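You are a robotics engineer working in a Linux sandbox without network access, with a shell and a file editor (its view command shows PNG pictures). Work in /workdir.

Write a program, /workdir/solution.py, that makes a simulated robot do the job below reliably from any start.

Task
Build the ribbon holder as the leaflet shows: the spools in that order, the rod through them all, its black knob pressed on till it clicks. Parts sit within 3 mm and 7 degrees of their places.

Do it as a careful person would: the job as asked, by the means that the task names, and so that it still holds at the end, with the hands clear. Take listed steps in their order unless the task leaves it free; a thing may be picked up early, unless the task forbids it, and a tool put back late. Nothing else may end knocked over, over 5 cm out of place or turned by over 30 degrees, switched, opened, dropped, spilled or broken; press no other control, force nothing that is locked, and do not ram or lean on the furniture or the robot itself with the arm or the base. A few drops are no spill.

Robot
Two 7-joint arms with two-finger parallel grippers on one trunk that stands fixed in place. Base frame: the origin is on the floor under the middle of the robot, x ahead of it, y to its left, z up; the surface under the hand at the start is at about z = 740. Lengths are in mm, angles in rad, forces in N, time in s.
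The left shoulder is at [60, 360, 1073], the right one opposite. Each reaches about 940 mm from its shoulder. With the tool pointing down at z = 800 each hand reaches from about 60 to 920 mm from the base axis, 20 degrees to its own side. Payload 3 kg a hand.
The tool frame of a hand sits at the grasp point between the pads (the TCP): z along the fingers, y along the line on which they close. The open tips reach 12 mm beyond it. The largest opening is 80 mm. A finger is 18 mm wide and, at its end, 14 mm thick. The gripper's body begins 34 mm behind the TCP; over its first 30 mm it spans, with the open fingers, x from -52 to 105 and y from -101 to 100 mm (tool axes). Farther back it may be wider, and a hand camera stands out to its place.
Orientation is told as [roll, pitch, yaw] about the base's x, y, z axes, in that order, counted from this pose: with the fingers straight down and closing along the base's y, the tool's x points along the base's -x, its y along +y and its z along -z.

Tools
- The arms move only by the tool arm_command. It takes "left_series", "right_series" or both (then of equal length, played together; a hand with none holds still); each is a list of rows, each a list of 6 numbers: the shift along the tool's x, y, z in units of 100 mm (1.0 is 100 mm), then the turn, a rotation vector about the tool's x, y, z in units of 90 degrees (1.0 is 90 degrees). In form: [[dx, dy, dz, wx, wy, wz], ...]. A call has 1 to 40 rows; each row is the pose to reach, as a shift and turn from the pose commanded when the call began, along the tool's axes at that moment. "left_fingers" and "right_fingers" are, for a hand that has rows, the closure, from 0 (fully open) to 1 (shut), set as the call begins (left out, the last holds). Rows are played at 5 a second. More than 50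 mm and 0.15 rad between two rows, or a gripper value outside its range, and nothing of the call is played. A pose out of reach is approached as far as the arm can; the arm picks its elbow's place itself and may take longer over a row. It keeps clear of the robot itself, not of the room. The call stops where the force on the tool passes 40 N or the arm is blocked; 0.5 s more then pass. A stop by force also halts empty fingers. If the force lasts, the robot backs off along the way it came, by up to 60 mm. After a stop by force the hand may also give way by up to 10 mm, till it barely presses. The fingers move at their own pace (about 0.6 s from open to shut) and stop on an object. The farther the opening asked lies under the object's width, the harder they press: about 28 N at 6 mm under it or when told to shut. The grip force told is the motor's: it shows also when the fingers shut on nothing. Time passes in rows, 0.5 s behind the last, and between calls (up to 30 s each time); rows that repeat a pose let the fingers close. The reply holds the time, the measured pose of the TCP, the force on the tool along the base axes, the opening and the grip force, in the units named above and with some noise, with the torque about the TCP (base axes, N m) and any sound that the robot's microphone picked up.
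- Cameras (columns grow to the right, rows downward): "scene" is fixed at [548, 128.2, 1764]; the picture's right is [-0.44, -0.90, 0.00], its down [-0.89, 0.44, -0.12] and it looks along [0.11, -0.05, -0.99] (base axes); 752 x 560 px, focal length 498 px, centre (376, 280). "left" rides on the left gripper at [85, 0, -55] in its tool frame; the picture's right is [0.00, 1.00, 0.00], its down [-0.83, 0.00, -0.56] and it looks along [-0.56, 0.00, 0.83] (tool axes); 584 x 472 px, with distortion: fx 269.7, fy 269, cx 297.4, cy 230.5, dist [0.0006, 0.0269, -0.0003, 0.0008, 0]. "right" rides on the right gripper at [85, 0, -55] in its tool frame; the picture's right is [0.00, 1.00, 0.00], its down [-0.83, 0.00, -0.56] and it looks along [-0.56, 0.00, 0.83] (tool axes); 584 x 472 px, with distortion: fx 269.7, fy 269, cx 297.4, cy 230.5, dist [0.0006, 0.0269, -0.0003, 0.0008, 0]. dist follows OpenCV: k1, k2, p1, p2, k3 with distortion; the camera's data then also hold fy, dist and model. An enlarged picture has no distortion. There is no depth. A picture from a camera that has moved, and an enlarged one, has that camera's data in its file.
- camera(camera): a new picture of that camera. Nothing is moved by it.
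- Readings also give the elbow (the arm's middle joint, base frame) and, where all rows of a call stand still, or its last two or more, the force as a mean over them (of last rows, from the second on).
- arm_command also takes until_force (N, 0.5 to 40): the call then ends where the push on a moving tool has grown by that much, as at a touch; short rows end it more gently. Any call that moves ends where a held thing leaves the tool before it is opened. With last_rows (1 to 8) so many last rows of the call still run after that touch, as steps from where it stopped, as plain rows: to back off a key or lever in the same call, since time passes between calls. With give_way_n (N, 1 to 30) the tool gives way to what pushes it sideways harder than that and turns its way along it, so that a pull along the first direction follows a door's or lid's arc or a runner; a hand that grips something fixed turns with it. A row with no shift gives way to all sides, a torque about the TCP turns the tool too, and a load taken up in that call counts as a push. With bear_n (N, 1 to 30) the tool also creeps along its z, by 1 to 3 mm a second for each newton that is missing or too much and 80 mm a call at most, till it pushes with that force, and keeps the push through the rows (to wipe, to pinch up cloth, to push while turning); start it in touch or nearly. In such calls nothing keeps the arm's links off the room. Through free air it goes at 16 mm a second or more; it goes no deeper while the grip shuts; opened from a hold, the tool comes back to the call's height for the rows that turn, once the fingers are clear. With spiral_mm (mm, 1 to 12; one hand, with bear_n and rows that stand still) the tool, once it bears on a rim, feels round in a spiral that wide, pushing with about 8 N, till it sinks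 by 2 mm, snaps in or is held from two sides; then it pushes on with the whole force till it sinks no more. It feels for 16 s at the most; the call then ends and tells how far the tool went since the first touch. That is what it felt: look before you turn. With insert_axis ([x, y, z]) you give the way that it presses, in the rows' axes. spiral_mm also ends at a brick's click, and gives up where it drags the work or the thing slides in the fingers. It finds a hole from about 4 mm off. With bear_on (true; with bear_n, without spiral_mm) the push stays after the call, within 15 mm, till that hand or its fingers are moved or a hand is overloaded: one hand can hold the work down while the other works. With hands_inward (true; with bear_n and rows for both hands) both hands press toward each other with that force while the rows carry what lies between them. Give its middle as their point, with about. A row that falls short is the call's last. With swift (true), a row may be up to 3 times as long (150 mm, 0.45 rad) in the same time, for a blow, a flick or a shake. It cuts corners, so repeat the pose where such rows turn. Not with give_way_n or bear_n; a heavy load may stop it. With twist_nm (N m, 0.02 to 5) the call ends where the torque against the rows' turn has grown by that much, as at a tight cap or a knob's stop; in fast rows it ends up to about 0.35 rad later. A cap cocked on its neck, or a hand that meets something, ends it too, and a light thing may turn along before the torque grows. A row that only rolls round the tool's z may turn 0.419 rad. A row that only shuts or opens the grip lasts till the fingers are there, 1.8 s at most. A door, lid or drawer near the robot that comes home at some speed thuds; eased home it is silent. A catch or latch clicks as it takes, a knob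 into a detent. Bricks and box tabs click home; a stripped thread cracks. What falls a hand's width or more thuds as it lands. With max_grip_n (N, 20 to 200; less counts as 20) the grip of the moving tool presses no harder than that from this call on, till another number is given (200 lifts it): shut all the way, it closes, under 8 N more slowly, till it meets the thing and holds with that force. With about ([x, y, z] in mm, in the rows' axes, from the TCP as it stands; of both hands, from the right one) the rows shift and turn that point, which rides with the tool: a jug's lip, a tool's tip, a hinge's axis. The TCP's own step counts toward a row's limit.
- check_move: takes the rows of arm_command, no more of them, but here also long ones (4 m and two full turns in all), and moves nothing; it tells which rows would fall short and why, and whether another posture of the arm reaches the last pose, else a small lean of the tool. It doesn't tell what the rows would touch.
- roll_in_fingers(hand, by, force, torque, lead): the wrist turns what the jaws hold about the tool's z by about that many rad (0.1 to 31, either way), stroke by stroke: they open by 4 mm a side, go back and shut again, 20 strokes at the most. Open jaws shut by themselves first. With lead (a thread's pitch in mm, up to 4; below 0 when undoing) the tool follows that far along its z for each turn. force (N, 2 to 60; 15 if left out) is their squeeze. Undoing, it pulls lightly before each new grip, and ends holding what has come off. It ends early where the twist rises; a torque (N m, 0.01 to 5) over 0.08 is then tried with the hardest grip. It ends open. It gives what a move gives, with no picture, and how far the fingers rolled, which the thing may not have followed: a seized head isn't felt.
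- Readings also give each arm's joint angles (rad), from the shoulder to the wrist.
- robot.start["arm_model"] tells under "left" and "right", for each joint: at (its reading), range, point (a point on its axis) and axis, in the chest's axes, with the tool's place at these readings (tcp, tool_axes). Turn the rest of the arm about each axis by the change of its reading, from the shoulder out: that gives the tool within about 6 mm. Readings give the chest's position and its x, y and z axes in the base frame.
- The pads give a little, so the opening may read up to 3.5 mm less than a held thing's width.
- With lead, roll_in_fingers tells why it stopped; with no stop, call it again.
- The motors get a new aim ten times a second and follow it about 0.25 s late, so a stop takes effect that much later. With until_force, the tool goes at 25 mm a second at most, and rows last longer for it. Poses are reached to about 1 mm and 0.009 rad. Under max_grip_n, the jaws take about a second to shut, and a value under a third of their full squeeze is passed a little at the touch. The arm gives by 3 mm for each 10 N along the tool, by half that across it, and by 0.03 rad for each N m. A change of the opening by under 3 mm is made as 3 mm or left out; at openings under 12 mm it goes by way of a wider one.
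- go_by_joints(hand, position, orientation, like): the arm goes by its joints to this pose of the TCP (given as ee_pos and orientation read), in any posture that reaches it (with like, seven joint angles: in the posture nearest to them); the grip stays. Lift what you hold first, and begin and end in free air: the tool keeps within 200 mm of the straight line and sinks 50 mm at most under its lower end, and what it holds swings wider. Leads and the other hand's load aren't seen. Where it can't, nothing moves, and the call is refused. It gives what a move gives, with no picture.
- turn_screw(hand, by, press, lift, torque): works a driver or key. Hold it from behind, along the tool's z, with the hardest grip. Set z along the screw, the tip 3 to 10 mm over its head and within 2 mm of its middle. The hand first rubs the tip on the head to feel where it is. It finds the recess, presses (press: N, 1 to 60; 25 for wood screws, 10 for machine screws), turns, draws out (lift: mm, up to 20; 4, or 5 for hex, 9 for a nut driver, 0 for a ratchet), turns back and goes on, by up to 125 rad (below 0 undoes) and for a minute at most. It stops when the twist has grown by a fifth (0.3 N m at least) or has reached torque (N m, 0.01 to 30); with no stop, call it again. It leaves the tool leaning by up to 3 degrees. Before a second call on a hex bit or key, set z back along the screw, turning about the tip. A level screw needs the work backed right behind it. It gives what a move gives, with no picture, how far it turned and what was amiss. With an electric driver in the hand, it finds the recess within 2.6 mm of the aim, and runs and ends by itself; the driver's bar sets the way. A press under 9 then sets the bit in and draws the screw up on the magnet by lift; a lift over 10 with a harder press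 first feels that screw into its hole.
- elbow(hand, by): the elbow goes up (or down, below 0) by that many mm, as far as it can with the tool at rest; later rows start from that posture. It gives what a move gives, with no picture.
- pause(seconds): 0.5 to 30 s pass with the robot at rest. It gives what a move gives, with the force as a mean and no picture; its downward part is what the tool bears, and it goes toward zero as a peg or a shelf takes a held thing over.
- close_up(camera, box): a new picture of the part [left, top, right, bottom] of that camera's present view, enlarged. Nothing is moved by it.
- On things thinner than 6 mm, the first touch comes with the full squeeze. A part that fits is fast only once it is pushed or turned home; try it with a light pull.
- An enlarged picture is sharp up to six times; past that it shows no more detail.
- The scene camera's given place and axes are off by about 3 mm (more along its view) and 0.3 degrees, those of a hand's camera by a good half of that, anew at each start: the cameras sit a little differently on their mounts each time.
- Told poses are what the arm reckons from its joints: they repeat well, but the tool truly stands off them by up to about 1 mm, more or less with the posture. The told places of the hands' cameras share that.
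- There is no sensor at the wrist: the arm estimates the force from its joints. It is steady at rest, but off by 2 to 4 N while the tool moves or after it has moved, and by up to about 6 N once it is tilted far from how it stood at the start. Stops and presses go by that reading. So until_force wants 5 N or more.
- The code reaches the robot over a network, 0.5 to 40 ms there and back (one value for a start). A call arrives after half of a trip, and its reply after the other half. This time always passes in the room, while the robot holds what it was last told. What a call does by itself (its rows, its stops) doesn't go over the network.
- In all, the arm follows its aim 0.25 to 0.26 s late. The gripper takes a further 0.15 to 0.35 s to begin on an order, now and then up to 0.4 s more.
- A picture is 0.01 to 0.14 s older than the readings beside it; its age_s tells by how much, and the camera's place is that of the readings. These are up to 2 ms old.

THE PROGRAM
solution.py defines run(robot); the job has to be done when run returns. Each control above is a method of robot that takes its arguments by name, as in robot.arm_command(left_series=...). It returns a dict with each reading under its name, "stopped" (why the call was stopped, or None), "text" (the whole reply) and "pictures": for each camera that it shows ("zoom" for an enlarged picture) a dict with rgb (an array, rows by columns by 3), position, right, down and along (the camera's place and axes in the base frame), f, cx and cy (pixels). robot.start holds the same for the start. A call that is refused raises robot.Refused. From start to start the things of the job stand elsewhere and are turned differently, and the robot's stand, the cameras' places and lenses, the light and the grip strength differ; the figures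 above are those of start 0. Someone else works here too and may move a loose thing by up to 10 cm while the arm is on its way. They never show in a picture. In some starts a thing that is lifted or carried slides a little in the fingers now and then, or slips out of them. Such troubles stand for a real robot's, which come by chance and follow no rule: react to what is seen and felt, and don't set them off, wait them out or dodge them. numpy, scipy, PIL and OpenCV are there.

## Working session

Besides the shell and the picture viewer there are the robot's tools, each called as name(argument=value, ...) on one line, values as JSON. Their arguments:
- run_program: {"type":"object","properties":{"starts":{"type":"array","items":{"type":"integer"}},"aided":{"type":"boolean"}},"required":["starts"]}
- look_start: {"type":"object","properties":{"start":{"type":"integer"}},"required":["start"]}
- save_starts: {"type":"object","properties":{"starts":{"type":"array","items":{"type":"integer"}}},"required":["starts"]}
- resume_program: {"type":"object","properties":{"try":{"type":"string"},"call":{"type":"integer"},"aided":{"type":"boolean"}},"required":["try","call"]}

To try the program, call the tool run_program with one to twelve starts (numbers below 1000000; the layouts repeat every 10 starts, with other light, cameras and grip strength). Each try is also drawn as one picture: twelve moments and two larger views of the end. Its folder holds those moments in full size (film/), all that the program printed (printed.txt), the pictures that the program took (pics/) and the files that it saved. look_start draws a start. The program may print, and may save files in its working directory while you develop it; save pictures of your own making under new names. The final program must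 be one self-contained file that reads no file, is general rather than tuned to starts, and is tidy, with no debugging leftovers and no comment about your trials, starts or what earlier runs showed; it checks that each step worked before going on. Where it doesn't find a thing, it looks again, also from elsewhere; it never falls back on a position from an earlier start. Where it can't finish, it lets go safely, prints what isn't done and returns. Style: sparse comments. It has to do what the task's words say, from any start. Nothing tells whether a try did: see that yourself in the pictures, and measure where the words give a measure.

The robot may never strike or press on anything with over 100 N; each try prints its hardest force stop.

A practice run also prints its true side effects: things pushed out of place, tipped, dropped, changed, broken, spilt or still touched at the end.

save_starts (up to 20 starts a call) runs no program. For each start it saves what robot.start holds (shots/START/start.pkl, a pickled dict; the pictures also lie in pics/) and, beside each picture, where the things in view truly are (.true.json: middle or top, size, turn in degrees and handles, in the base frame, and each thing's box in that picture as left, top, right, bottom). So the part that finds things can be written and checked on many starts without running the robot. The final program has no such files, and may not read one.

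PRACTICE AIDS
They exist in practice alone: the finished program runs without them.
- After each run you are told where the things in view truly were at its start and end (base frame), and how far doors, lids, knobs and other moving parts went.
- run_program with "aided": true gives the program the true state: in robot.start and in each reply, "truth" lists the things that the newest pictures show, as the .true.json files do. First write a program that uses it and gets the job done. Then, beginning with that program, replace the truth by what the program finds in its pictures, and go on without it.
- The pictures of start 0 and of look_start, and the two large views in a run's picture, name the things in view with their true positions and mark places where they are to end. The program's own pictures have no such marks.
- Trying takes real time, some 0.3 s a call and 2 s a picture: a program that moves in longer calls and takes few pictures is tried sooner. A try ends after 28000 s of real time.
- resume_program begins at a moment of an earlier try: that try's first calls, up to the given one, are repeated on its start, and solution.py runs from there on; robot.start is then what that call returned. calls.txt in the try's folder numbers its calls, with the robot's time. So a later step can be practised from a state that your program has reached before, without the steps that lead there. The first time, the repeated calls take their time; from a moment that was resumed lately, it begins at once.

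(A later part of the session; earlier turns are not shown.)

```bash
cd /workdir; cat dev/src/10_geometry.py dev/src/20_vision.py
```

```text
"""Builds the ribbon holder: base, end panels, spools, rod, knob and top rail."""
from contextlib import suppress

import cv2
import numpy as np
from scipy import ndimage, optimize
from scipy.spatial.transform import Rotation

TABLE = 740.0
X, Y, Z = np.eye(3)
DOWN = np.diag([-1.0, 1.0, -1.0])


class Trouble(Exception):
    """A step did not work and may be tried anew."""


class OutOfReach(Trouble):
    """An arm fell short without touching anything."""


class NoGrip(Trouble):
    """A part cannot be taken as it lies."""


def attempt(action, *arguments):
    try:
        action(*arguments)
    except Exception as why:
        print(f"{type(why).__name__}: {why}")
        return False
    return True


# ---------------------------------------------------------------- poses

def norm(v):
    return np.linalg.norm(v, axis=-1)


def unit(v):
    v = np.asarray(v, float)
    return v / np.maximum(norm(v), 1e-9)[..., None]


def shift(x=0.0, y=0.0, z=0.0):
    T = np.eye(4)
    T[:3, 3] = x, y, z
    return T


def turn(axis, degrees):
    T = np.eye(4)
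    T[:3, :3] = Rotation.from_rotvec(np.radians(degrees) * np.asarray(axis, float)).as_matrix()
    return T


def pose(position, axes):
    T = shift(*position)
    T[:3, :3] = axes[:3, :3]
    return T


def inv(T):
    return np.linalg.inv(T)


def apply(T, points):
    return np.asarray(points, float) @ np.swapaxes(T[..., :3, :3], -1, -2) + (
        T[..., None, :3, 3] if T.ndim > 2 else T[:3, 3])


def rotvec(R):
    return Rotation.from_matrix(R[..., :3, :3]).as_rotvec()


def angle(a, b):
    return np.degrees(np.arccos(np.clip(np.sum(unit(a) * unit(b), -1), -1, 1)))


def heading(v):
    return np.degrees(np.arctan2(v[..., 1], v[..., 0]))


def wrap(degrees):
    return (degrees + 180) % 360 - 180


def between(a, b, t):
    return pose(a[:3, 3] + t * (b[:3, 3] - a[:3, 3]), turn(rotvec(b @ inv(a)), np.degrees(t)) @ a)


def gap(a, b):
    """Distance and angle between two poses."""
    return norm(a[:3, 3] - b[:3, 3]), np.degrees(norm(rotvec(a @ inv(b))))


def tool(yaw=0.0, tilt=0.0):
    """Fingers down, then tilted about the closing line; above 0 the camera's side goes up."""
    return turn(Z, yaw) @ pose((0, 0, 0), DOWN) @ turn(Y, tilt)


def aligned(T, own, to):
    """T turned about its origin the shortest way, so that its direction `own` becomes `to`."""
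    v = T[:3, :3] @ own
    return pose(T[:3, 3], turn(unit(np.cross(v, to)), angle(v, to)) @ T)


# ---------------------------------------------------------------- shapes

class Shape:
    """Boxes and drums (about z), with the edges that a camera sees on them."""

    def __init__(self, *colours):
        self.colours = colours
        self.boxes, self.drums, self.rims, self.sides = [], [], [], []
        self.points, self.tangents = np.zeros((0, 3)), np.zeros((0, 3))

    def line(self, a, b):
        a, b = np.array(a, float), np.array(b, float)
        n = max(2, int(norm(b - a) / 3))
        t = (np.arange(n)[:, None] + 1) / (n + 1)
        self.points = np.vstack([self.points, a + t * (b - a)])
        self.tangents = np.vstack([self.tangents, np.tile(unit(b - a), (n, 1))])
        return self

    def frame(self, x, half_x, half_y, z):
        c = [(x + i * half_x, j * half_y, z) for i, j in ((1, 1), (-1, 1), (-1, -1), (1, -1))]
        for k in range(4):
            self.line(c[k - 1], c[k])
        return self

    def solid(self, lo, hi):
        self.boxes.append((np.array(lo, float), np.array(hi, float)))
        return self

    def box(self, x, half_x, half_y, half_z):
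        self.solid((x - half_x, -half_y, -half_z), (x + half_x, half_y, half_z))
        half_x, half_y, half_z = half_x - BEVEL, half_y - BEVEL, half_z - BEVEL
        for i in (-1, 1):
            self.frame(x, half_x, half_y, i * half_z)
            for j in (-1, 1):
                self.line((x + i * half_x, j * half_y, -half_z), (x + i * half_x, j * half_y, half_z))
        return self

    def mortise(self, x, half_x, half_y, z, chamfer):
        self.frame(x, half_x + chamfer, half_y + chamfer, z)
        return self.frame(x, half_x, half_y, z - np.sign(z) * chamfer)

    def ring(self, x, radius, z):
        a = np.linspace(0, 2 * np.pi, int(3 * radius) + 6, endpoint=False)
        out = np.stack([np.cos(a), np.sin(a), 0 * a], -1)
        self.points = np.vstack([self.points, out * radius + (x, 0, z)])
        self.tangents = np.vstack([self.tangents, np.cross(Z, out)])
        return self

    def drum(self, radius, z0, z1, round0=0.0, round1=0.0):
        self.drums.append((radius, z0 + round0 * (round0 > 1), z1 - round1 * (round1 > 1)))
        self.sides.append((radius, z0 + round0, z1 - round1))
        for z, fillet, way in ((z0, round0, -1), (z1, round1, 1)):
            if fillet:
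                self.rims.append((radius - fillet, z - way * fillet, fillet, way))
            for a in np.radians((25, 55, 90) if fillet > 1 else ()):
                ends = sorted(((z0 + z1) / 2, z - way * fillet * (1 - np.sin(a))))
                self.drums.append((radius - fillet * (1 - np.cos(a)), *ends))
        return self

    def hulls(self):
        """The corners of each convex piece."""
        a = np.linspace(0, 2 * np.pi, 16, endpoint=False)
        out = [np.array([(x, y, z) for x in (lo[0], hi[0]) for y in (lo[1], hi[1]) for z in (lo[2], hi[2])])
               for lo, hi in self.boxes]
        return out + [np.vstack([np.stack([r * np.cos(a), r * np.sin(a), 0 * a + z], -1) for z in ends])
                      for r, *ends in self.drums]

    def corners(self):
        return np.vstack(self.hulls())

    def middle(self):
        return (self.corners().min(0) + self.corners().max(0)) / 2

    def hit(self, eye, rays):
        """How far each unit ray runs before it meets the shape."""
        best = np.full(len(rays), np.inf)
        rays = np.where(np.abs(rays) < 1e-9, 1e-9, rays)
        spans = []
        for lo, hi in self.boxes:
            a, b = (lo - eye) / rays, (hi - eye) / rays
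            spans.append((np.minimum(a, b).max(1), np.maximum(a, b).min(1)))
        for radius, z0, z1 in self.drums:
            flat = np.sum(rays[:, :2] ** 2, 1)
            middle = -(rays[:, :2] @ eye[..., :2].T if eye.ndim == 1 else np.sum(rays * eye * (X + Y), 1)) / flat
            square = middle ** 2 - (np.sum(eye[..., :2] ** 2, -1) - radius ** 2) / flat
            half = np.where(square > 0, np.sqrt(np.abs(square)), -1)
            a, b = (z0 - eye[..., 2]) / rays[:, 2], (z1 - eye[..., 2]) / rays[:, 2]
            spans.append((np.maximum(middle - half, np.minimum(a, b)), np.minimum(middle + half, np.maximum(a, b))))
        for enter, leave in spans:
            best = np.where((enter < leave) & (enter > 0), np.minimum(best, enter), best)
        return best

    def contour(self, eye):
        """Edge points seen from `eye`, their normals, and which of them lie on the outline."""
        P = [self.points]
        N = [unit(np.cross(self.tangents, self.points - eye))]
        for radius, z, fillet, way in self.rims:
            a = np.linspace(0, 2 * np.pi, int(3 * radius) + 14, endpoint=False)
            out = np.stack([np.cos(a), np.sin(a), 0 * a], -1)
            p = out * radius + z * Z
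            n = unit(np.cross(np.cross(Z, out), p - eye))
            n *= np.sign(np.sum(n * out, 1) + 1e-9)[:, None]
            keep = (n[:, 2] * way > 0) | (fillet < 1)
            P.append((p + fillet * np.where((n[:, 2] * way > 0)[:, None], n, (out + way * Z) * 0.7))[keep])
            N.append(n[keep])
        for radius, z0, z1 in self.sides:
            if norm(eye[:2]) > radius:
                z = np.linspace(z0, z1, int((z1 - z0) / 2.5) + 3)[1:-1, None]
                for s in (-1, 1):
                    a = np.arctan2(eye[1], eye[0]) + s * np.arccos(radius / norm(eye[:2]))
                    out = np.array([np.cos(a), np.sin(a), 0])
                    P.append(out * radius + z * Z)
                    N.append(np.tile(out, (len(z), 1)))
        P, N = np.vstack(P), np.vstack(N)
        seen = self.hit(eye, unit(P - eye)) > norm(P - eye) - 2.5
        P, N = P[seen], N[seen]
        ahead, behind = (np.isinf(self.hit(eye, unit(P + s * N - eye))) for s in (1.0, -1.0))
        return P, np.where((behind & ~ahead)[:, None], -N, N), ahead ^ behind


BEVEL = 0.1
PITCH, SLOT, AXIS = 29.0, 83.5, 27.0
SPOOL_COLOURS = ("red", "yellow", "green", "blue", "pink")


def make_shapes():
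    base = Shape("wood", "yellow").box(0, 104, 46, 11).line((-100, -32, 11), (100, -32, 11))
    for k in range(-2, 3):
        base.mortise(k * PITCH, 11.5, 18, 11, 1.2)
    panel = Shape("white").box(-7, 39, 24, 6).box(39, 7, 10.2, 6)
    rail = Shape("wood").box(0, 100, 17, 6)
    for s in (-1, 1):
        base.mortise(s * SLOT, 6.1, 24.1, 11, 1.1)
        panel.ring(-18, 5.9, 6 * s).ring(-18, 4.4, 4.5 * s)
        for side in (-6, 6):
            rail.mortise(s * SLOT, 6.4, 10.4, side, 1.5)
    shapes = {"base": base, "panel": panel, "rail": rail,
              "rod": Shape("rod").drum(11, -9, 9, 4.0, 0.6).drum(4, 9, 202, 0, 1.5),
              "knob": Shape("black").drum(11, -10, 10, 0.6, 4.2).ring(0, 11, 2).ring(0, 5.4, -10).ring(0, 4.2, -9),
              "parts board": Shape("board").box(0, 140, 110, 4), "reel board": Shape("board").box(0, 90, 90, 7.5)}
    for colour in SPOOL_COLOURS:
        spool = Shape(colour).drum(25, -11, -9.4, 0.5, 0.5).drum(25, 9.4, 11, 0.5, 0.5).drum(24, -9.4, 9.4)
        for s in (-11, 11):
            spool.ring(0, 13.5, s).ring(0, 8.2, s)
        shapes[colour] = spool
    return shapes


SHAPES = make_shapes()


def hand_shape(opening):
    hand = Shape().solid((-21, -102, -112), (21, 102, -34)).solid((-53, -17, -82), (-27, 17, -44))
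    hand.drums.append((48, -290, -110))
    for s in (-1, 1):
        for x, y0, y1, z0, z1 in ((10, -0.7, 16, -7, 13), (11, 7, 22, -15, -5), (12, 10, 27, -34, -14)):
            y = sorted((s * (opening / 2 + y0), s * (opening / 2 + y1)))
            hand.solid((-x, y[0], z0), (x, y[1], z1))
    return hand


# ---------------------------------------------------------------- seeing

# log(red / green) and log(blue / green) from white, and log(green) from the table's
COLOURS = {"table": (-0.19, -0.13, 0.0), "wood": (0.15, -0.30, 0.33), "board": (0.25, -0.24, -0.23),
           "rod": (0.30, -0.42, -0.1), "white": (0.0, 0.0, 0.58), "black": (0.0, 0.03, -0.8),
           "red": (1.15, 0.0, -0.8), "yellow": (0.19, -1.2, 0.3), "green": (-0.68, -0.64, 0.0),
           "blue": (-0.5, 0.64, -0.35), "pink": (0.63, 0.32, -0.1)}


def log_colour(rgb):
    L = np.log(np.asarray(rgb, np.float32) + 4)
    return np.stack([L[..., 0] - L[..., 1], L[..., 2] - L[..., 1], L[..., 1]], -1)


def white_of(rgb):
    """A camera's colour cast and brightness, from the green table in its picture."""
    F = log_colour(cv2.GaussianBlur(rgb, (0, 0), 1.5)).reshape(-1, 3)
    green = (np.abs(F[:, 0] + F[:, 1] + 0.36) < 0.15) & (np.abs(F[:, 0] - F[:, 1]) < 0.5) & (F[:, 2] > 3.7)
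    if green.mean() < 0.01:
        raise Trouble("the table is not in view")
    return np.median(F[green], 0) - np.float32(COLOURS["table"])


def misfit(F, name, by_brightness=False):
    """Squared distance of colours from a named one, in spreads."""
    a, b, light = COLOURS[name]
    size = np.hypot(a, b)
    along = np.array([a, b]) / size if size > 0.1 else np.array([1.0, 0.0])
    da, db = F[..., 0] - a, F[..., 1] - b
    far = ((da * along[0] + db * along[1]) / (0.06 + 0.27 * size)) ** 2
    far += ((db * along[0] - da * along[1]) / (0.06 + 0.12 * size)) ** 2
    dl = F[..., 2] - light
    if name == "black":
        return far * 0.4 + (np.maximum(dl, 0) / 0.35) ** 2
    if by_brightness:
        if name in ("table", "board"):
            dl = np.maximum(dl, dl / 2.5)
        return far + (dl / (0.2 + 0.4 * max(size - 0.4, 0) ** 0.5)) ** 2
    return far + (np.minimum(dl + 1.0, 0) / 0.3) ** 2 * (name == "white")


class View:
    """A picture with its camera's pose and the robot's parts that may hide things in it."""

    def __init__(self, picture, T, white, blockers=()):
        self.rgb = picture["rgb"].astype(np.float32)
        self.f, self.fy = picture["f"], picture.get("fy", picture["f"])
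        self.cx, self.cy, self.dist = picture["cx"], picture["cy"], picture.get("dist")
        self.T, self.white, self.blockers = T, white, list(blockers)
        self.blurred, self.classes = {}, None

    @property
    def eye(self):
        return self.T[:3, 3]

    def project(self, points):
        d = (points - self.eye) @ self.T[:3, :3]
        depth = np.maximum(d[..., 2], 1e-3)
        x, y = np.clip(d[..., 0] / depth, -9, 9), np.clip(d[..., 1] / depth, -9, 9)
        if self.dist is not None:
            k1, k2, p1, p2, k3 = self.dist
            r = np.minimum(x * x + y * y, 3)
            g = 1 + k1 * r + k2 * r * r + k3 * r ** 3
            x, y = x * g + 2 * p1 * x * y + p2 * (r + 2 * x * x), y * g + p1 * (r + 2 * y * y) + 2 * p2 * x * y
        return np.stack([self.cx - 0.5 + self.f * x, self.cy - 0.5 + self.fy * y], -1).astype(np.float32)

    def sees(self, points, others=(), margin=3):
        uv = self.project(points)
        ok = np.all((uv > margin) & (uv < np.array(self.rgb.shape[1::-1]) - 1 - margin), -1)
        for shape, T in self.blockers + list(others):
            local = apply(inv(T), np.vstack([self.eye, points]))
            ok &= shape.hit(local[0], unit(local[1:] - local[0])) > norm(points - self.eye) - 2.5
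        return ok

    def sample(self, points, image=None):
        uv = self.project(points)
        return cv2.remap(self.rgb if image is None else image, uv[..., 0], uv[..., 1], cv2.INTER_LINEAR,
                         borderMode=cv2.BORDER_REPLICATE)

    def smooth(self, pixels):
        key = round(2 * np.log2(max(pixels, 0.7)))
        if key not in self.blurred:
            self.blurred[key] = cv2.GaussianBlur(self.rgb, (0, 0), 2 ** (key / 2))
        return self.blurred[key]

    def colour(self, rgb):
        return log_colour(rgb) - self.white

    def chance(self, *names):
        """For each pixel, how likely it shows one of these colours."""
        if self.classes is None:
            F = self.colour(self.smooth(0.7))
            odds = {name: np.exp(-0.5 * misfit(F, name, True)) for name in COLOURS}
            total = sum(odds.values()) + 0.003
            self.classes = {name: (p / total).astype(np.float32) for name, p in odds.items()}
        return sum(self.classes[name] for name in names)

    def edges(self, shape, T, span, others):
        """For each contour point: the offsets of the strongest picture edges near it, and their weights."""
        P, N, outer = shape.contour(apply(inv(T), self.eye))
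        P, N = apply(T, P), N @ T[:3, :3].T
        keep = self.sees(P, others) & self.sees(P + N, others) & self.sees(P - N, others)
        P, N, outer = P[keep], N[keep], outer[keep]
        if not len(P):
            return P, N, np.zeros((0, 4)), np.zeros((0, 4)), outer, np.zeros(0)
        pixel = float(np.median((P - self.eye) @ self.T[:3, 2])) / self.f
        step = max(0.6 * pixel, span / 24, 0.15)
        side = int(np.ceil(max(3.0 * pixel, 2.5 * step, 0.6) / step))
        count = int(span / step) + side + 2
        s = np.arange(-count, count + 1) * step
        along = unit(np.cross(N, P - self.eye))
        image = self.smooth(step / pixel)
        rgb = sum(self.sample(P[:, None] + N[:, None] * s[:, None] + k * along[:, None], image)
                  for k in (-0.9, -0.45, 0, 0.45, 0.9)) / 5
        slope = norm(rgb[:, 2:] - rgb[:, :-2])
        level = ndimage.uniform_filter1d(norm(rgb), 2 * side + 1, axis=1)[:, 1:-1] + 25
        inner = slice(side, slope.shape[1] - side)
        g, before, after = (np.roll(slope, k, 1)[:, inner] for k in (0, 1, -1))
        offset = s[1:-1][inner] + step * np.clip(0.5 * (before - after) / np.minimum(before + after - 2 * g, -1e-6), -1, 1)
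        contrast = (norm(rgb[:, 2 * side:] - rgb[:, :-2 * side])[:, 1:-1] + g * side) / 2 / level[:, inner]
        F = self.colour(rgb)
        own = np.max([np.exp(-0.5 * misfit(F, name) / 2) for name in shape.colours], 0)[:, 1:-1]
        inside, outside = own[:, :-2 * side], own[:, 2 * side:]
        gate = np.where(outer[:, None], (0.1 + 0.9 * inside) * (1 - 0.5 * outside),
                        0.1 + 0.9 * np.maximum(inside, outside))
        weight = ((g >= before) & (g > after)) * gate * contrast ** 2 / (contrast ** 2 + 0.1 ** 2)
        top = np.argsort(-weight, 1)[:, :4]
        return (P, N, np.take_along_axis(offset, top, 1), np.take_along_axis(weight, top, 1), outer,
                np.full(len(P), pixel))


def fit(pieces, prior, views, spread, others=(), reach=8.0, axes=np.eye(3), start=None):
    """The pose at which the pieces' edges lie on the pictures' edges, and the share of them that does.

    `spread` is the doubt of `prior`: three shifts (mm) and three turns (degrees) along `axes`.
    """
    both = np.kron(np.eye(2), axes)
    stiffness = both @ np.diag(1 / np.r_[spread[:3], np.radians(spread[3:])] ** 2) @ both.T
    T = prior if start is None else start
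    stages = [(s, s / 3) for s in (16, 11, 8, 5.5, 4, 2.7) if s <= reach] + [(2, 0.6), (1.6, 0.4), (1.6, 0.3)]
    for span, blur in stages:
        found = []
        for view in views:
            for k, (shape, local) in enumerate(pieces):
                rest = [(s, T @ m) for j, (s, m) in enumerate(pieces) if j != k]
                found.append(view.edges(shape, T @ local, span, list(others) + rest))
        P, N, offset, weight, outer, pixel = (np.concatenate(v) for v in zip(*found))
        if len(P) < 8:
            return prior, 0.0
        J = np.hstack([N, np.cross(P - T[:3, 3], N)])
        away = np.r_[T[:3, 3] - prior[:3, 3], rotvec(T @ inv(prior))]
        x = np.zeros(6)
        for width in blur * np.array([1.3, 1.15, 1, 1, 0.85, 0.85, 0.7, 0.7]):
            width = np.hypot(width, 0.4 * pixel)
            pull = weight * np.exp(-0.5 * ((offset - (J @ x)[:, None]) / width[:, None]) ** 2)
            total = pull.sum(1)
            trust = total / (total + 0.15) / (width + 0.5) ** 2
            target = (pull * offset).sum(1) / (total + 1e-9)
            x = np.linalg.solve(J.T @ (J * trust[:, None]) + stiffness, J.T @ (trust * target) - stiffness @ away)
        T = pose(T[:3, 3] + x[:3], turn(x[3:], np.degrees(1)) @ T)
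    near = np.abs(offset - (J @ x)[:, None]) < 0.45 + 0.7 * pixel[:, None]
    matched = np.clip((weight * near).max(1) / 0.25, 0, 1)
    share = np.where(outer, 1.0, 0.4)
    return T, float(matched @ share / (share.sum() + 3))


def crispness(view, shape, T, others):
    """How sharply a picture shows a shape's edges just where they should be."""
    _, _, offset, weight, _, pixel = view.edges(shape, T, 1.0, others)
    close = np.exp(-0.5 * (offset / (0.12 + 0.4 * pixel[:, None])) ** 2)
    return float((weight * close).max(1, initial=0).sum() / (len(weight) + 10))


def in_sight(view, pieces, T, others):
    """How many of the pieces' edge points a picture can show."""
    placed = [(shape, T @ local) for shape, local in pieces]
    return sum(len(view.edges(*piece, 1.0, others + [p for p in placed if p is not piece])[0]) for piece in placed)


def alone(shape):
    return [(shape, np.eye(4))]


def camera_pose(picture):
    axes = np.column_stack([picture["right"], picture["down"], picture["along"]])
    return pose(picture["position"], Rotation.from_matrix(axes).as_matrix())


MOUNT = pose((85, 0, -55), turn(Y, -34.2) @ turn(Z, 90))


def true_mount(picture, white, opening):
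    """Where a hand's camera really sits, from the seams between its pads and fingers."""
    seams = Shape("black")
    for s in (-1, 1):
        for dz in (0.0, 1.0, 2.0):
            seams.line((9, s * (opening / 2 + 9.1), dz - 5), (9, s * (opening / 2 + 9.1), dz + 7))
            seams.line((dz - 8, s * (opening / 2 + 7.6), -5.5), (dz + 7, s * (opening / 2 + 7.6), -5.5))
    view = View(picture, MOUNT, white)
    spread = np.array([2, 2, 2, 0.15, 0.15, 0.15])
    T, share = max((fit(alone(seams), np.eye(4), [view], spread, reach=4, start=shift(0, y, z))
                    for y in (-2, 0, 2) for z in (-3, 0, 3)), key=lambda f: f[1])
    return inv(T) @ MOUNT, share
```

```bash
cd /workdir; cat dev/src/25_search.py dev/src/30_arm.py
```

```text
# ---------------------------------------------------------------- the table from above

CELL = 2.0
PLANE = np.stack(np.meshgrid(np.arange(400, 1240, CELL), np.arange(-880, 800, CELL), [TABLE + 10], indexing="ij"),
                 -1)[:, :, 0]
LYING = turn(Y, -90)
# how a part can rest, and the headings to try for that
RESTS = {"base": [(shift(), range(0, 180, 4))],
         "parts board": [(shift(), range(0, 180, 4))],
         "reel board": [(shift(), range(0, 90, 5))],
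         "panel": [(shift(), range(0, 360, 10)), (turn(X, 90), range(0, 360, 10)), (LYING, range(0, 180, 15))],
         "rail": [(shift(), range(0, 180, 4)), (turn(X, 90), range(0, 180, 3))],
         "rod": [(LYING, range(0, 360, 2))],
         "knob": [(shift(), [0]), (LYING, range(0, 360, 30))],
         **{colour: [(LYING, range(0, 180, 12)), (shift(), [0])] for colour in SPOOL_COLOURS}}


def cells(points):
    index = np.rint((points[..., :2] - PLANE[0, 0, :2]) / CELL).astype(int)
    return np.clip(index[..., 0], 0, PLANE.shape[0] - 1), np.clip(index[..., 1], 0, PLANE.shape[1] - 1)


def disc(radius):
    return cv2.getStructuringElement(cv2.MORPH_ELLIPSE, (2 * int(radius / CELL) + 1,) * 2)


def raised(heights, things):
    """The height map with these (shape, pose) pairs on it."""
    heights = heights.copy()
    for shape, T in things:
        i, j = cells(apply(T, shape.corners()))
        area = np.s_[max(i.min() - 1, 0):i.max() + 2, max(j.min() - 1, 0):j.max() + 2]
        eyes = PLANE[area].reshape(-1, 3) + 500 * Z
        drop = shape.hit(apply(inv(T), eyes), np.tile(-T[2, :3], (len(eyes), 1)))
        heights[area] = np.maximum(heights[area], (eyes[:, 2] - drop).reshape(heights[area].shape))
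    return heights


def underside(shape, T):
    """Points on the lower face of a shape."""
    corners = apply(T, shape.corners())
    lo, hi = corners.min(0), corners.max(0)
    eyes = np.stack(np.meshgrid(np.arange(lo[0], hi[0], 3.0), np.arange(lo[1], hi[1], 3.0), [lo[2] - 5]), -1)
    eyes = eyes.reshape(-1, 3)
    rise = shape.hit(apply(inv(T), eyes), np.tile(T[2, :3], (len(eyes), 1)))
    return np.vstack([corners, eyes[np.isfinite(rise)] + rise[np.isfinite(rise), None] * Z])


def rested(shape, T, heights, lean=0.25):
    """The pose in which a shape comes to rest from T on these heights."""
    P = underside(shape, T)
    middle = apply(T, shape.middle())
    rise = np.column_stack([np.ones(len(P)), P[:, 1] - middle[1], middle[0] - P[:, 0]])
    dz, ax, ay = optimize.linprog([1, 0, 0], -rise, P[:, 2] - heights[cells(P)],
                                  bounds=[(None, None), (-lean, lean), (-lean, lean)]).x
    return shift(*middle + dz * Z) @ turn((ax, ay, 0), np.degrees(1)) @ shift(*-middle) @ T


def silhouette(shape, T, eye, corner=PLANE[0, 0], size=PLANE.shape[:2]):
    """The cells of the plane that a shape covers for this eye."""
    mask = np.zeros(size, np.uint8)
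    for hull in shape.hulls():
        P = apply(T, hull)
        P = eye + (P - eye) * ((corner[2] - eye[2]) / np.minimum(P[:, 2:] - eye[2], -1))
        outline = cv2.convexHull(np.rint((P - corner)[:, 1::-1] / CELL * 16).astype(np.int32))
        cv2.fillConvexPoly(mask, outline, 1, shift=4)
    return mask


def seen_cells(view):
    coarse = PLANE[2::4, 2::4]
    return view.sees(coarse.reshape(-1, 3)).reshape(coarse.shape[:2]).repeat(4, 0).repeat(4, 1)


def guesses(view, kind, heights, allowed):
    """Rough poses of a part, from where its colour fills its outline and stays out of the rim round it."""
    shape = SHAPES[kind]
    evidence = np.clip((view.sample(PLANE, view.chance(*shape.colours)) - 0.3) / 0.3, 0, 1) * allowed
    middle = shape.middle()
    half = int(norm(shape.corners() - middle).max() / CELL) + 8
    least = 0.25 * min(silhouette(shape, shift(800, 0, TABLE) @ rest, np.array([800, 0, 2000])).sum()
                       for rest, _ in RESTS[kind])
    blobs = ndimage.label(cv2.dilate((evidence > 0.5).astype(np.uint8), disc(4)))[0]
    padded = np.pad(evidence, 2 * half)
    found = []
    for k, area in enumerate(ndimage.find_objects(blobs)):
        if evidence[area][blobs[area] == k + 1].sum() < least:
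            continue
        centre = PLANE[area].mean((0, 1))
        crop = padded[area[0].start + half:area[0].stop + 3 * half, area[1].start + half:area[1].stop + 3 * half]
        for rest, headings in RESTS[kind]:
            for yaw in headings:
                T = shift(*centre) @ turn(Z, yaw) @ rest @ shift(*-middle)
                T[2, 3] += min(np.median(heights[area]), TABLE + 22) - apply(T, shape.corners())[:, 2].min()
                mask = silhouette(shape, T, view.eye, centre - half * CELL * (X + Y), (2 * half + 1,) * 2)
                rim = cv2.dilate(mask, disc(6)) - mask
                pattern = (mask / max(mask.sum(), 1) - 1.2 * rim / max(rim.sum(), 1)).astype(np.float32)
                score = cv2.matchTemplate(crop, pattern, cv2.TM_CCORR)
                at = np.unravel_index(score.argmax(), score.shape)
                found.append((score.max(), shift(*PLANE[area][at] - centre) @ T))
    best = []
    for score, T in sorted(found, key=lambda f: -f[0]):
        if score > 0.2 and len(best) < 6 and not any(gap(T, U)[0] < 15 and gap(T, U)[1] < 25 for _, U in best):
            best.append((score, T))
    return best


def morph(mask, operation, radius):
    return cv2.morphologyEx(mask.astype(np.uint8), operation, disc(radius)) > 0


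def large(mask, area):
    blobs, count = ndimage.label(mask)
    return (ndimage.sum(mask, blobs, range(count + 1)) * CELL ** 2 > area)[blobs]


def bare_cells(view, among):
    return morph((misfit(view.colour(view.sample(PLANE, view.smooth(1.0))), "table") < 1.4) & among, cv2.MORPH_OPEN, 4)


def table_round(bare):
    """The rectangle round the wide patches of bare table."""
    top = np.zeros_like(bare)
    top[ndimage.find_objects(large(morph(bare, cv2.MORPH_OPEN, 12), 30000).astype(int))[0]] = True
    return top


def read_table(view):
    """The cells of the table's top, those that are in sight, and the heights of other people's things."""
    seen = seen_cells(view)
    bare = bare_cells(view, seen)
    top = table_round(bare)
    wooden = view.sample(PLANE, view.chance("wood", "board", "rod")) > 0.5
    other = morph(top & seen & ~bare & ~wooden, cv2.MORPH_OPEN, 4)
    core = morph(large(morph(ndimage.binary_fill_holes(other), cv2.MORPH_OPEN, 34), 9000), cv2.MORPH_CLOSE, 30) & ~bare
    clutter = ndimage.binary_dilation(core, iterations=22, mask=core | other)
    white = view.sample(PLANE, view.chance("white"))
    heights = np.full(top.shape, TABLE, np.float32)
    blobs, count = ndimage.label(clutter)
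    for blob in (blobs == k + 1 for k in range(count)):
        heap = np.minimum(20 + CELL * ndimage.distance_transform_edt(blob), 60)
        heights[blob] += 300 if white[blob].mean() > 0.25 else heap[blob]
    return top, seen, heights


# ---------------------------------------------------------------- the robot

UPPER_ARM, FOREARM, ELBOW_SET, WRIST_SET, HAND = 316.0, 384.0, 82.5, 88.0, 207.0


def spin(axis, radians):
    return Rotation.from_rotvec(np.multiply.outer(radians, axis)).as_matrix()


class Arm:
    def __init__(self, rig, side):
        self.rig, self.side = rig, side
        self.outward = 1 if side == "left" else -1
        model = rig.reply["arm_model"][side]
        self.signs = np.where(np.arange(7) % 2, 1, -self.outward)
        self.limits = np.sort(np.array(model["range"]) * self.signs[:, None], 1)
        self.shoulder = np.array(rig.reply["chest position"]) + model["point"][0]
        self.home = shift(390, 430 * self.outward, 1000) @ tool()
        self.mount, self.white = MOUNT, None
        self.load = None

    def read(self, name):
        return np.array(self.rig.reply[f"{self.side}_{name}"], float)

    @property
    def T(self):
        return pose(self.read("ee_pos"), Rotation.from_euler("xyz", self.read("orientation")).as_matrix() @ DOWN)

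    @property
    def joints(self):
        return self.read("joint angles") * self.signs

    @property
    def opening(self):
        return float(self.read("gripper_width"))

    def wound(self):
        """Whether the shoulder has gone over into the posture in which it soon meets its stops."""
        return self.joints[1] < 0 and abs(self.joints[0]) > 1.8

    def raise_elbow(self):
        if self.read("elbow")[2] < self.shoulder[2] + 290:
            self.rig.call("elbow", hand=self.side, by=300)

    def blockers(self):
        """The hand and the links, as far as they hide things from cameras."""
        T, q = self.T, self.joints[6]
        wrist = apply(T, (WRIST_SET * np.cos(q), -WRIST_SET * np.sin(q), -HAND))
        out = [(hand_shape(self.opening), T)]
        for a, b in ((self.shoulder, self.read("elbow")), (self.read("elbow"), wrist)):
            link = Shape()
            link.drums.append((75, -60, norm(b - a) + 50))
            out.append((link, aligned(shift(*a), Z, b - a)))
        return out

    def forearm(self, poses, joints=None):
        """For each tool pose: points from the wrist along the forearm, in the postures that the arm may pick."""
        x, y, z, p = (poses[:, :3, k] for k in range(4))
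        back = p - HAND * z
        inward = (self.shoulder - back) * (X + Y)
        q7 = np.arctan2(-np.sum(inward * y, -1), np.sum(inward * x, -1))
        if joints is not None:
            q7 = np.where(joints[:, 5] > 0.6, joints[:, 6], q7)
        wrists = [back + WRIST_SET * (x * np.cos(q7 + k)[:, None] - y * np.sin(q7 + k)[:, None]) for k in (-0.7, 0, 0.7)]
        return np.stack([w + unit(self.shoulder - w) * d for w in wrists for d in range(0, 250, 40)], -2)

    def stretch(self, poses):
        """By how much each tool pose lies beyond the arm's easy reach."""
        z = poses[..., :3, 2]
        wrist = poses[..., :3, 3] - HAND * z - self.shoulder
        return np.maximum(np.hypot(np.sum(wrist * z, -1), norm(np.cross(wrist, z)) - WRIST_SET) - 685, 0)

    def postures(self, poses):
        """For each tool pose: the most comfortable joint angles and their cost (inf: out of reach)."""
        lo, hi = self.limits.T.copy()
        lo[5] = 0.0
        q7 = np.arange(lo[6] + 0.12, hi[6] - 0.1, 0.035)
        x, y, z, p = (poses[:, :3, k] for k in range(4))
        x6 = x[:, None] * np.cos(q7)[:, None] - y[:, None] * np.sin(q7)[:, None]
        y6 = np.cross(z[:, None], x6)
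        d = (p - HAND * z - self.shoulder)[:, None] + WRIST_SET * x6
        a, b = np.hypot(UPPER_ARM, ELBOW_SET), np.hypot(FOREARM, ELBOW_SET)
        q4 = np.arctan(ELBOW_SET / UPPER_ARM) + np.arctan(ELBOW_SET / FOREARM) + np.arccos(
            np.clip((norm(d) ** 2 - a * a - b * b) / (2 * a * b), -1, 1))
        ex = ELBOW_SET * (np.cos(q4) - 1) - UPPER_ARM * np.sin(q4)
        sin5 = -np.sum(d * y6, -1) / ex
        i, j = np.nonzero((norm(d) < a + b - 4) & (np.abs(sin5) < 1))
        cost, joints = np.full(len(poses), np.inf), np.zeros((len(poses), 7))
        if not len(i):
            return cost, joints
        q5 = np.arcsin(sin5[i, j])
        q5, i, j = np.r_[q5, np.sign(q5) * np.pi - q5], np.r_[i, i], np.r_[j, j]
        d, x6, y6, z, q4, ex = d[i, j], x6[i, j], y6[i, j], z[i], q4[i, j], ex[i, j]
        ez = ELBOW_SET * np.sin(q4) + UPPER_ARM * np.cos(q4) + FOREARM
        q6 = (np.arctan2(ex * np.cos(q5), ez) - np.arctan2(np.sum(d * x6, -1), np.sum(d * z, -1))) % (2 * np.pi)
        R = np.stack([x6, y6, z], -1) @ spin(Y, -q6) @ spin(Z, -q5) @ spin(Y, -q4)
        way = np.sign(-R[:, 2, 0] + 1e-9)
        q = np.stack([np.arctan2(way * R[:, 1, 2], way * R[:, 0, 2]), way * np.arccos(np.clip(R[:, 2, 2], -1, 1)),
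                      np.arctan2(way * R[:, 2, 1], -way * R[:, 2, 0]), q4, q5, q6, q7[j]], -1)
        level = unit(np.cross(Z, d))
        swing = -self.outward * np.degrees(np.arctan2(np.sum(R[:, :, 1] * np.cross(unit(d), level), -1),
                                                      np.sum(R[:, :, 1] * level, -1)))
        room = np.minimum(q - lo, hi - q)
        each = (np.sum((np.maximum(0.5 - room, 0) / 0.25) ** 2, -1) + ((swing - 5) / 35) ** 2
                + (np.maximum(norm(d) - 680, 0) / 22) ** 2 + (q5 / 2.5) ** 2)
        each[(room.min(-1) < 0.1) | (swing < -50) | (swing > 65)] = np.inf
        order = np.argsort(-each)
        cost[i[order]], joints[i[order]] = each[order], q[order]
        return cost, joints

    def rows(self, path):
        local = inv(self.T) @ np.array(path)
        turns, last = rotvec(local), np.zeros(3)
        for k, v in enumerate(turns):
            last = turns[k] = min((v + n * 2 * np.pi * unit(v) for n in (0, -1, 1)), key=lambda w: norm(w - last))
        return np.hstack([local[:, :3, 3] / 100, turns / (np.pi / 2)]).tolist()

    def reaches(self, path):
        try:
            reply = self.rig.robot.check_move(**{f"{self.side}_series": self.rows(path)})
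        except self.rig.robot.Refused:
            return False
        return not any("fall short" in key for key in reply)

    def command(self, path, opening=None, **options):
        options[f"{self.side}_series"] = self.rows(path)
        if opening is not None:
            options[f"{self.side}_fingers"] = float(np.clip(1 - opening / 80, 0, 1))
        return self.rig.call("arm_command", **options)

    def steps(self, waypoints, pace):
        path, last = [], self.T
        for T in waypoints:
            distance, turned = gap(last, T)
            n = int(max(1, np.ceil(distance / pace), np.ceil(turned / 7.5)))
            path += [between(last, T, (k + 1) / n) for k in range(n)]
            last = T
        return path

    def move(self, *waypoints, opening=None, pace=35.0):
        """Through free air; any stop or shortfall is trouble."""
        path = self.steps(waypoints, pace)
        while path:
            count = len(path) if len(path) <= 40 else 30
            turned = np.cumsum([gap(a, b)[1] for a, b in zip([self.T] + path, path[:count])])
            count = int(np.sum(turned < 165))
            end, reply = path[count - 1], self.command(path[:count], opening)
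            if not reply["stopped"] and 3 < gap(self.T, end)[0] < 25:
                reply = self.command(self.steps([end], pace))
            if reply["stopped"]:
                raise Trouble(f"the {self.side} arm stopped on its way: {reply['stopped']}")
            if gap(self.T, end)[0] > 8 or gap(self.T, end)[1] > 5:
                raise OutOfReach(f"the {self.side} arm fell short")
            path, opening = path[count:], None

    def settle(self, T):
        """Moves to T, and takes out what the arm leaves over."""
        for _ in range(3):
            distance, turned = gap(self.T, T)
            if distance < 0.3 and turned < 0.15:
                break
            self.move(T, pace=20)

    def feel(self, T, force=8.0, pace=5.0):
        """Goes straight toward T until it meets something, and eases off there."""
        way = unit((T - self.T)[:3, 3])
        reply = self.command(self.steps([T], max(pace, gap(self.T, T)[0] / 39)), until_force=force)
        if "blocked" in (reply["stopped"] or ""):
            raise Trouble(f"the {self.side} arm was blocked")
        if not reply["stopped"] and (T - self.T)[:3, 3] @ way > 2.5:
            self.command([self.T @ inv(T) @ self.T])
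        return reply

    def touch(self, T, way, beyond, force=6.0, pace=5.0):
        """Feels along `way` for something expected at T; gives how far short of T it was met."""
        for _ in range(3):
            self.feel(shift(*way * beyond) @ T, force, pace)
            if (T - self.T)[:3, 3] @ way < 3:
                break
        return (T - self.T)[:3, 3] @ way

    def bear(self, path, way, force, **options):
        """Follows a path while it presses along `way`."""
        return self.command(path, bear_n=force, insert_axis=(way @ self.T[:3, :3]).tolist(), **options)

    def worm(self, way, force, width=3.0):
        """Presses the held part along `way`, feeling round for its seat."""
        return self.bear([self.T] * 5, way, force, spiral_mm=width)

    def grip(self, opening):
        if self.command([self.T], opening)["stopped"]:
            self.command([self.T], opening)

    def swing(self, T, joints):
        angles = Rotation.from_matrix(T[:3, :3] @ DOWN).as_euler("xyz")
        reply = self.rig.call("go_by_joints", hand=self.side, position=T[:3, 3].tolist(),
                              orientation=angles.tolist(), like=(joints * self.signs).tolist())
        if reply["stopped"]:
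            raise Trouble(f"the {self.side} arm stopped on its way: {reply['stopped']}")


class Rig:
    """The two arms and the three cameras."""

    def __init__(self, robot):
        self.robot, self.reply, self.clicked = robot, dict(robot.start), False
        self.left, self.right = self.arms = [Arm(self, "left"), Arm(self, "right")]
        self.lenses = dict(robot.start["pictures"])
        self.scene_T, self.scene_white = camera_pose(self.lenses["scene"]), None

    def call(self, name, **arguments):
        try:
            reply = getattr(self.robot, name)(**arguments)
        except self.robot.Refused as why:
            raise Trouble(f"{name} was refused: {why}")
        self.reply.update(reply)
        self.clicked |= any(sound in str(reply.get("heard")) for sound in ("click", "snap"))
        return reply

    def squeeze(self, force):
        """Both hands press toward each other."""
        still = [[0.0] * 6] * 12
        self.call("arm_command", left_series=still, right_series=still, bear_n=force, hands_inward=True)

    def other(self, arm):
        return self.left if arm is self.right else self.right

    def view(self, arm=None, points=None):
        """A picture from an arm's camera, or the scene's; enlarged on `points` if given."""
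        camera = arm.side if arm else "scene"
        T, white = (arm.T @ arm.mount, arm.white) if arm else (self.scene_T, self.scene_white)
        blockers = self.left.blockers() + self.right.blockers()
        if points is None:
            return View(self.call("camera", camera=camera)["pictures"][camera], T, white, blockers)
        size = np.array(self.lenses[camera]["rgb"].shape[1::-1])
        uv = np.clip(View(self.lenses[camera], T, white).project(points), 0, size)
        half = size / 2 * np.clip(np.max(np.ptp(uv, axis=0) / size), 1 / 6, 1)
        middle = np.clip((uv.min(0) + uv.max(0)) / 2, half, size - half)
        box = np.round(np.r_[middle - half, middle + half]).astype(int).tolist()
        return View(self.call("close_up", camera=camera, box=box)["pictures"]["zoom"], T, white, blockers)
```

```bash
cd /workdir; cat dev/src/35_bench.py
```

```text
# ---------------------------------------------------------------- what lies where

CRADLES = Shape().solid((-8, -8, 19), (1, 8, 30)).solid((-8, -8, 163), (1, 8, 174))
POCKETS = {TABLE + 15: 11.0, TABLE + 22: 14.0}  # the depth of the spools' pockets in the reel board and the base
UNSEEN = 40.0


class Part:
    def __init__(self, name, kind, place=None):
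        self.name, self.kind, self.shape = name, kind, SHAPES[kind]
        self.place = place
        self.T, self.built = None, False
        self.inspected, self.dropped_at, self.misses = None, None, []

    def corners(self, T=None):
        return apply(self.T if T is None else T, self.shape.corners())

    def surroundings(self, margin):
        corners = self.shape.corners()
        return apply(self.T, corners + margin * np.sign(corners))

    def middle(self, T=None):
        return apply(self.T if T is None else T, self.shape.middle())

    def last_place(self):
        return next((T[:3, 3] for T in (self.T, self.dropped_at) if T is not None), None)

    def surprise(self, T):
        """How much better a picture has to show the part at T than where it last was."""
        place = self.last_place()
        return 0.0 if place is None else np.clip((norm((T[:3, 3] - place)[:2]) - 200) / 1500, 0, 0.2)


class Bench:
    """The parts, the boards and all else on the table."""

    def __init__(self, rig):
        self.rig = rig
        self.base = Part("base", "base")
        self.panels = [Part(f"{which} panel", "panel") for which in ("first", "second")]
        self.spools = [Part(f"{colour} spool", colour) for colour in SPOOL_COLOURS]
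        self.rod = Part("rod", "rod", shift(98.5, 0, AXIS) @ LYING)
        self.knob = Part("knob", "knob", shift(-100.5, 0, AXIS) @ LYING)
        self.rail = Part("top rail", "rail", shift(0, 0, 83))
        self.boards = [Part(kind, kind) for kind in ("parts board", "reel board")]
        self.parts = [self.base, *self.panels, *self.spools, self.rod, self.knob, self.rail]
        self.top = self.seen = self.clutter = self.ground = self.cradles = None

    def held(self):
        return [arm.load.part for arm in self.rig.arms if arm.load]

    def loose(self):
        return [p for p in self.parts[1:] if not p.built and p not in self.held()]

    def mounted(self):
        return [p for p in self.parts[1:] if p.built]

    def things(self, *without):
        return [(p.shape, p.T) for p in self.parts if p.T is not None and p not in [*self.held(), *without]]

    def heights(self, *without):
        """The height map; what no picture has shown counts as covered."""
        return raised(np.maximum(self.ground, TABLE + UNSEEN * (self.top & ~self.seen)), self.things(*without))

    def on_top_of(self, part):
        top = raised(0 * self.ground, [(part.shape, part.T)])
        return [p for p in self.loose() if p.T is not None and p.middle()[2] > part.middle()[2] + 4
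                and np.sum(cv2.erode(top, disc(2))[cells(underside(p.shape, p.T))] > 0) > 5]

    def set_base(self, T):
        self.base.T = T
        for part in self.mounted():
            part.T = T @ part.place

    def map_table(self, view):
        self.top, self.seen, self.clutter = read_table(view)
        self.ground = self.clutter

    def widen(self, view):
        """Adds the bare table that a hand's camera shows near by."""
        bare = morph(bare_cells(view, seen_cells(view) & (norm(PLANE - view.eye) < 450)), cv2.MORPH_OPEN, 12)
        self.top = table_round(self.top | bare)
        self.seen = self.seen | morph(bare, cv2.MORPH_CLOSE, 20)

    def map_boards(self):
        self.ground = raised(self.clutter, [(board.shape, board.T) for board in self.boards if board.T is not None])
        if self.cradles is not None:
            self.ground = raised(self.ground, [(CRADLES, self.boards[0].T @ self.cradles)])

    def map_cradles(self):
        board = self.boards[0]
        if board.T is not None and self.rod.T is not None:
            flat = aligned(self.rod.T, Z, self.rod.T[:3, 2] * (X + Y))
            self.cradles = inv(board.T) @ aligned(flat, X, Z)
            self.map_boards()

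    def rest(self, part, T):
        """T at the height and slant that the things under the part give it."""
        heights = raised(self.ground, self.things(part))
        corners = part.corners(T)
        level = np.median(heights[cells((corners + part.middle(T)) / 2)])
        if part.kind in ("panel", "rail") or part is self.rod and abs(level - TABLE - 8) > 3:
            return rested(part.shape, T, ndimage.grey_erosion(heights, 2))
        if part is self.base or part in self.boards:
            level = TABLE
        elif part is self.rod:
            level = TABLE + 13
        elif part in self.spools and abs(T[2, 2]) < 0.5 and abs(level - TABLE - 15) < 3:
            level -= 9
        return shift(z=level - corners[:, 2].min()) @ T

    def measure(self, part, view, prior, reach=8.0):
        """Fits a part that lies loose; gives its pose and how well the picture bears that out."""
        others = [] if part in self.boards else self.things(part)
        if part is self.base:
            others = self.things(part, *self.mounted()) + [(p.shape, prior @ p.place) for p in self.mounted()]
        near = view.eye[2] < 1400

        def fitted(T, depth, slant, span):
            T, share = fit(alone(part.shape), T, [view], np.array([8, 8, depth, slant, slant, 12]), others, span)
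            return T, share * min(1.0, filled(view, part.shape, T, others) / 0.6)

        T = self.rest(part, prior)
        slant = 3.0 if near and np.abs(T[2, :3]).max() < 0.9995 else 0.2
        T, share = fitted(self.rest(part, fitted(T, 1, slant, reach)[0]), 1, slant, 4)
        best = T if near and part not in self.boards else self.rest(part, T), share
        if share < 0.8 and part not in self.boards + [self.knob]:
            for start in (T, prior):
                T, share = fitted(start, 12 if near else 2, 15, reach)
                if part.corners(T)[:, 2].min() > TABLE - 4:
                    best = max(best, (T, share - 0.1), key=lambda b: b[1])
        return best

    def leaning(self, part, view, prior):
        """Like `measure`, for a spool or a panel that has fallen against something."""
        middle, others, found = part.middle(prior), self.things(part), []
        spread = np.array([8, 8, 12 if view.eye[2] < 1400 else 2, 15, 15, 15])
        for degrees, way in ((d, a + d) for d in (30, 60) for a in range(0, 360, 60)):
            T = shift(*middle) @ turn(turn(Z, way)[:3, 0], degrees) @ shift(*-middle) @ prior
            rise = self.ground[cells(middle)] - part.corners(T)[:, 2].min()
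            T = shift(*rise * (middle - view.eye) / (middle - view.eye)[2]) @ T
            for reach in (11, 4):
                T, share = fit(alone(part.shape), T, [view], spread, others, reach)
            share *= min(1.0, filled(view, part.shape, T, others) / 0.6) * (part.corners(T)[:, 2].min() > TABLE - 6)
            found.append((T, share - 0.1))
        return max(found, key=lambda f: f[1])

    def examine(self, part, view):
        """Like `measure`, but weighs the poses that a part is easily taken for."""
        if part is self.knob:
            return self.examine_knob(view)
        found = [self.measure(part, view, part.T, 11)]
        if part is self.rod:
            poses = [part.T @ shift(z=d) for d in range(-30, 31, 10)] + [part.T @ shift(z=193) @ turn(X, 180)]
            found = [self.measure(part, view, T) for T in poses]
        elif part in self.spools + self.panels and found[0][1] < 0.8:
            found.append(self.leaning(part, view, part.T))
        return max(found, key=lambda f: f[1])

    def examine_knob(self, view):
        """Tries each attitude on each surface near by, and takes the one whose edges are sharpest."""
        knob, others, found = self.knob, self.things(self.knob), []
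        middle = dark_spot(view, knob.T[:3, 3], others)
        heights, ray = raised(self.ground, others), middle - view.eye
        levels, counts = np.unique(heights[cells(middle + lattice((-14, -14, 0), (14, 14, 0), 7))].round(),
                                   return_counts=True)
        lying = [(turn(Z, yaw) @ LYING, 0) for yaw in range(0, 360, 30)]
        levels = [(level, 0) for level in levels[np.argsort(-counts)[:2]]]
        for level, sunk in levels + [(level, POCKETS[level]) for level, _ in levels if level in POCKETS]:
            # the glossy side may mirror the table, so that the dark spot is the top alone
            for T, lift in lying + [(turn(X, flip), lift) for flip in (0, 180) for lift in (0, 5, 10)]:
                z = level - sunk - knob.corners(T)[:, 2].min()
                T = pose(view.eye + ray * (z + lift - view.eye[2]) / ray[2] - lift * Z, T)
                for reach in (3 if lift else 8, 2):
                    T, share = fit(alone(knob.shape), T, [view], np.array([8, 8, 0.02, 0.02, 0.02, 15]), others, reach)
                corners = knob.corners(T)
                under = heights[cells((corners + T[:3, 3]) / 2)].max()
                crown = 0.85 * corners[corners[:, 2] > corners[:, 2].max() - 3] + 0.15 * T[:3, 3]
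                black = view.sample(crown[None], view.chance("black", "white")).mean()
                score = crispness(view, knob.shape, T, others) + 0.3 * share + black
                score -= 0.15 * (abs(under - level) > 3) + 0.03 * (sunk > 0)
                if T[2, 2] < -0.9:
                    score += 0.2 if shows_hole(view, T) else -0.2
                found.append((score + 0.05 * (T[2, 2] > 0.9), T, share * min(1.0, black / 0.6)))
        return max(found, key=lambda f: f[0])[1:]

    def refine(self, view, part):
        """Measures the boards and the loose parts near one that is to be taken."""
        for other in self.boards + self.loose():
            if other is not part and other.T is not None:
                if norm(apply(other.T, footprint(other)) - part.middle()).min() < 70:
                    T, share = self.measure(other, view, other.T, 5.5)
                    if share > 0.75 and gap(T, other.T)[0] < 9 and gap(T, other.T)[1] < 4:
                        other.T = T
                        self.map_boards()

    def find(self, part, view, arm=None, least=0.5, apart=True):
        """Searches a whole picture for a part, and looks closely at what may be it.

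        With `apart`, it is not sought on top of things of its own colour.
        """
        allowed = self.top & seen_cells(view) & ~morph(self.clutter > TABLE, cv2.MORPH_DILATE, 4)
        alike = [p for p in self.boards + self.parts if p is not part and p.T is not None
                 and (p.shape.colours[0] == part.shape.colours[0] or (part is self.rod and p is self.rail))]
        for other in alike if apart else []:
            allowed &= silhouette(other.shape, other.T, view.eye) == 0
        heights = self.clutter if part in self.boards + [self.base] else raised(self.ground, self.things(part))
        inside = morph(self.top, cv2.MORPH_ERODE, 20) & (reach_of(self.rig.arms) < 1050)
        rough = [T for _, T in guesses(view, part.kind, heights, allowed) if inside[cells(part.middle(T))]]
        best, near = (least, None), 0.6 * np.ptp(part.shape.corners(), axis=0).max()
        for _ in range(3):
            if not rough or best[0] > 0.75:
                break
            here = [T for T in rough if norm(part.middle(T) - part.middle(rough[0])) < near]
            rough = [T for T in rough if not any(T is U for U in here)]
            close = self.close_up(arm, np.vstack([part.corners(T) for T in here]))
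            found = [self.measure(part, close, T) for T in here]
            if part in self.spools + self.panels and max(share for _, share in found) < 0.75:
                found.append(self.leaning(part, close, here[0]))
            for k, (T, share) in enumerate(found):
                if part is self.base:
                    T = ruler_in_front(close, T)
                if not any(p.kind == part.kind and same_outline(p, T) for p in alike):
                    best = max(best, (share - 0.02 * k - part.surprise(T), T), key=lambda b: b[0])
        if best[1] is not None:
            part.T = best[1]
            self.seen |= morph(raised(0 * self.ground, [(part.shape, part.T)]) > 0, cv2.MORPH_DILATE, 40)
        return best[1] is not None

    def close_up(self, arm, points):
        return self.rig.view(arm, np.vstack([points - 10, points + 10]))


def same_outline(part, T):
    """Whether a part at T would cover the same patch of the table as it does now."""
    return norm(part.corners(T)[:, None, :2] - part.corners()[:, :2]).min(1).max() < 6


def reach_of(arms):
    """For each cell: how far it is from the nearest of these arms' shoulders."""
    return np.min([norm(PLANE[..., :2] - arm.shoulder[:2]) for arm in arms], 0)


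def footprint(part):
    """Points on the box round a part, in its own frame."""
    corners = part.shape.corners()
    return lattice(corners.min(0), corners.max(0), 16)


def filled(view, shape, T, others):
    """The share of a part's own colour just inside its outline."""
    P, N, outer = shape.contour(apply(inv(T), view.eye))
    P = apply(T, (P - 2.5 * N)[outer])
    P = P[view.sees(P, others)]
    if len(P) < 8:
        return 0.0
    F = view.colour(view.sample(P[None], view.smooth(1.0)))[0]
    return float(np.mean(np.min([misfit(F, name) for name in shape.colours], 0) < 6))


def dark_spot(view, point, others):
    """The middle of the knob-sized black patch near a point."""
    span = np.arange(-30, 31.0)
    P = point + np.stack(np.meshgrid(span, span, [0]), -1)[:, :, 0] @ aligned(shift(), Z, view.eye - point)[:3, :3].T
    dark = view.sample(P, view.chance("black")) * view.sees(P.reshape(-1, 3), others).reshape(P.shape[:2])
    score = ndimage.gaussian_filter(dark, 7, mode="constant") - norm(P - point) / 300
    return P[np.unravel_index(score.argmax(), score.shape)]


def shows_hole(view, T):
    hole, face = (view.sample(apply(T, Shape().ring(0, radius, -10).points)[None]).mean() for radius in (2, 8))
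    return hole < 0.6 * face


def ruler_in_front(view, T):
    strip = np.linspace((-90, -39, 11), (90, -39, 11), 40)[None]
    return max((T, T @ turn(Z, 180)), key=lambda U: view.sample(apply(U, strip), view.chance("yellow")).mean())
```

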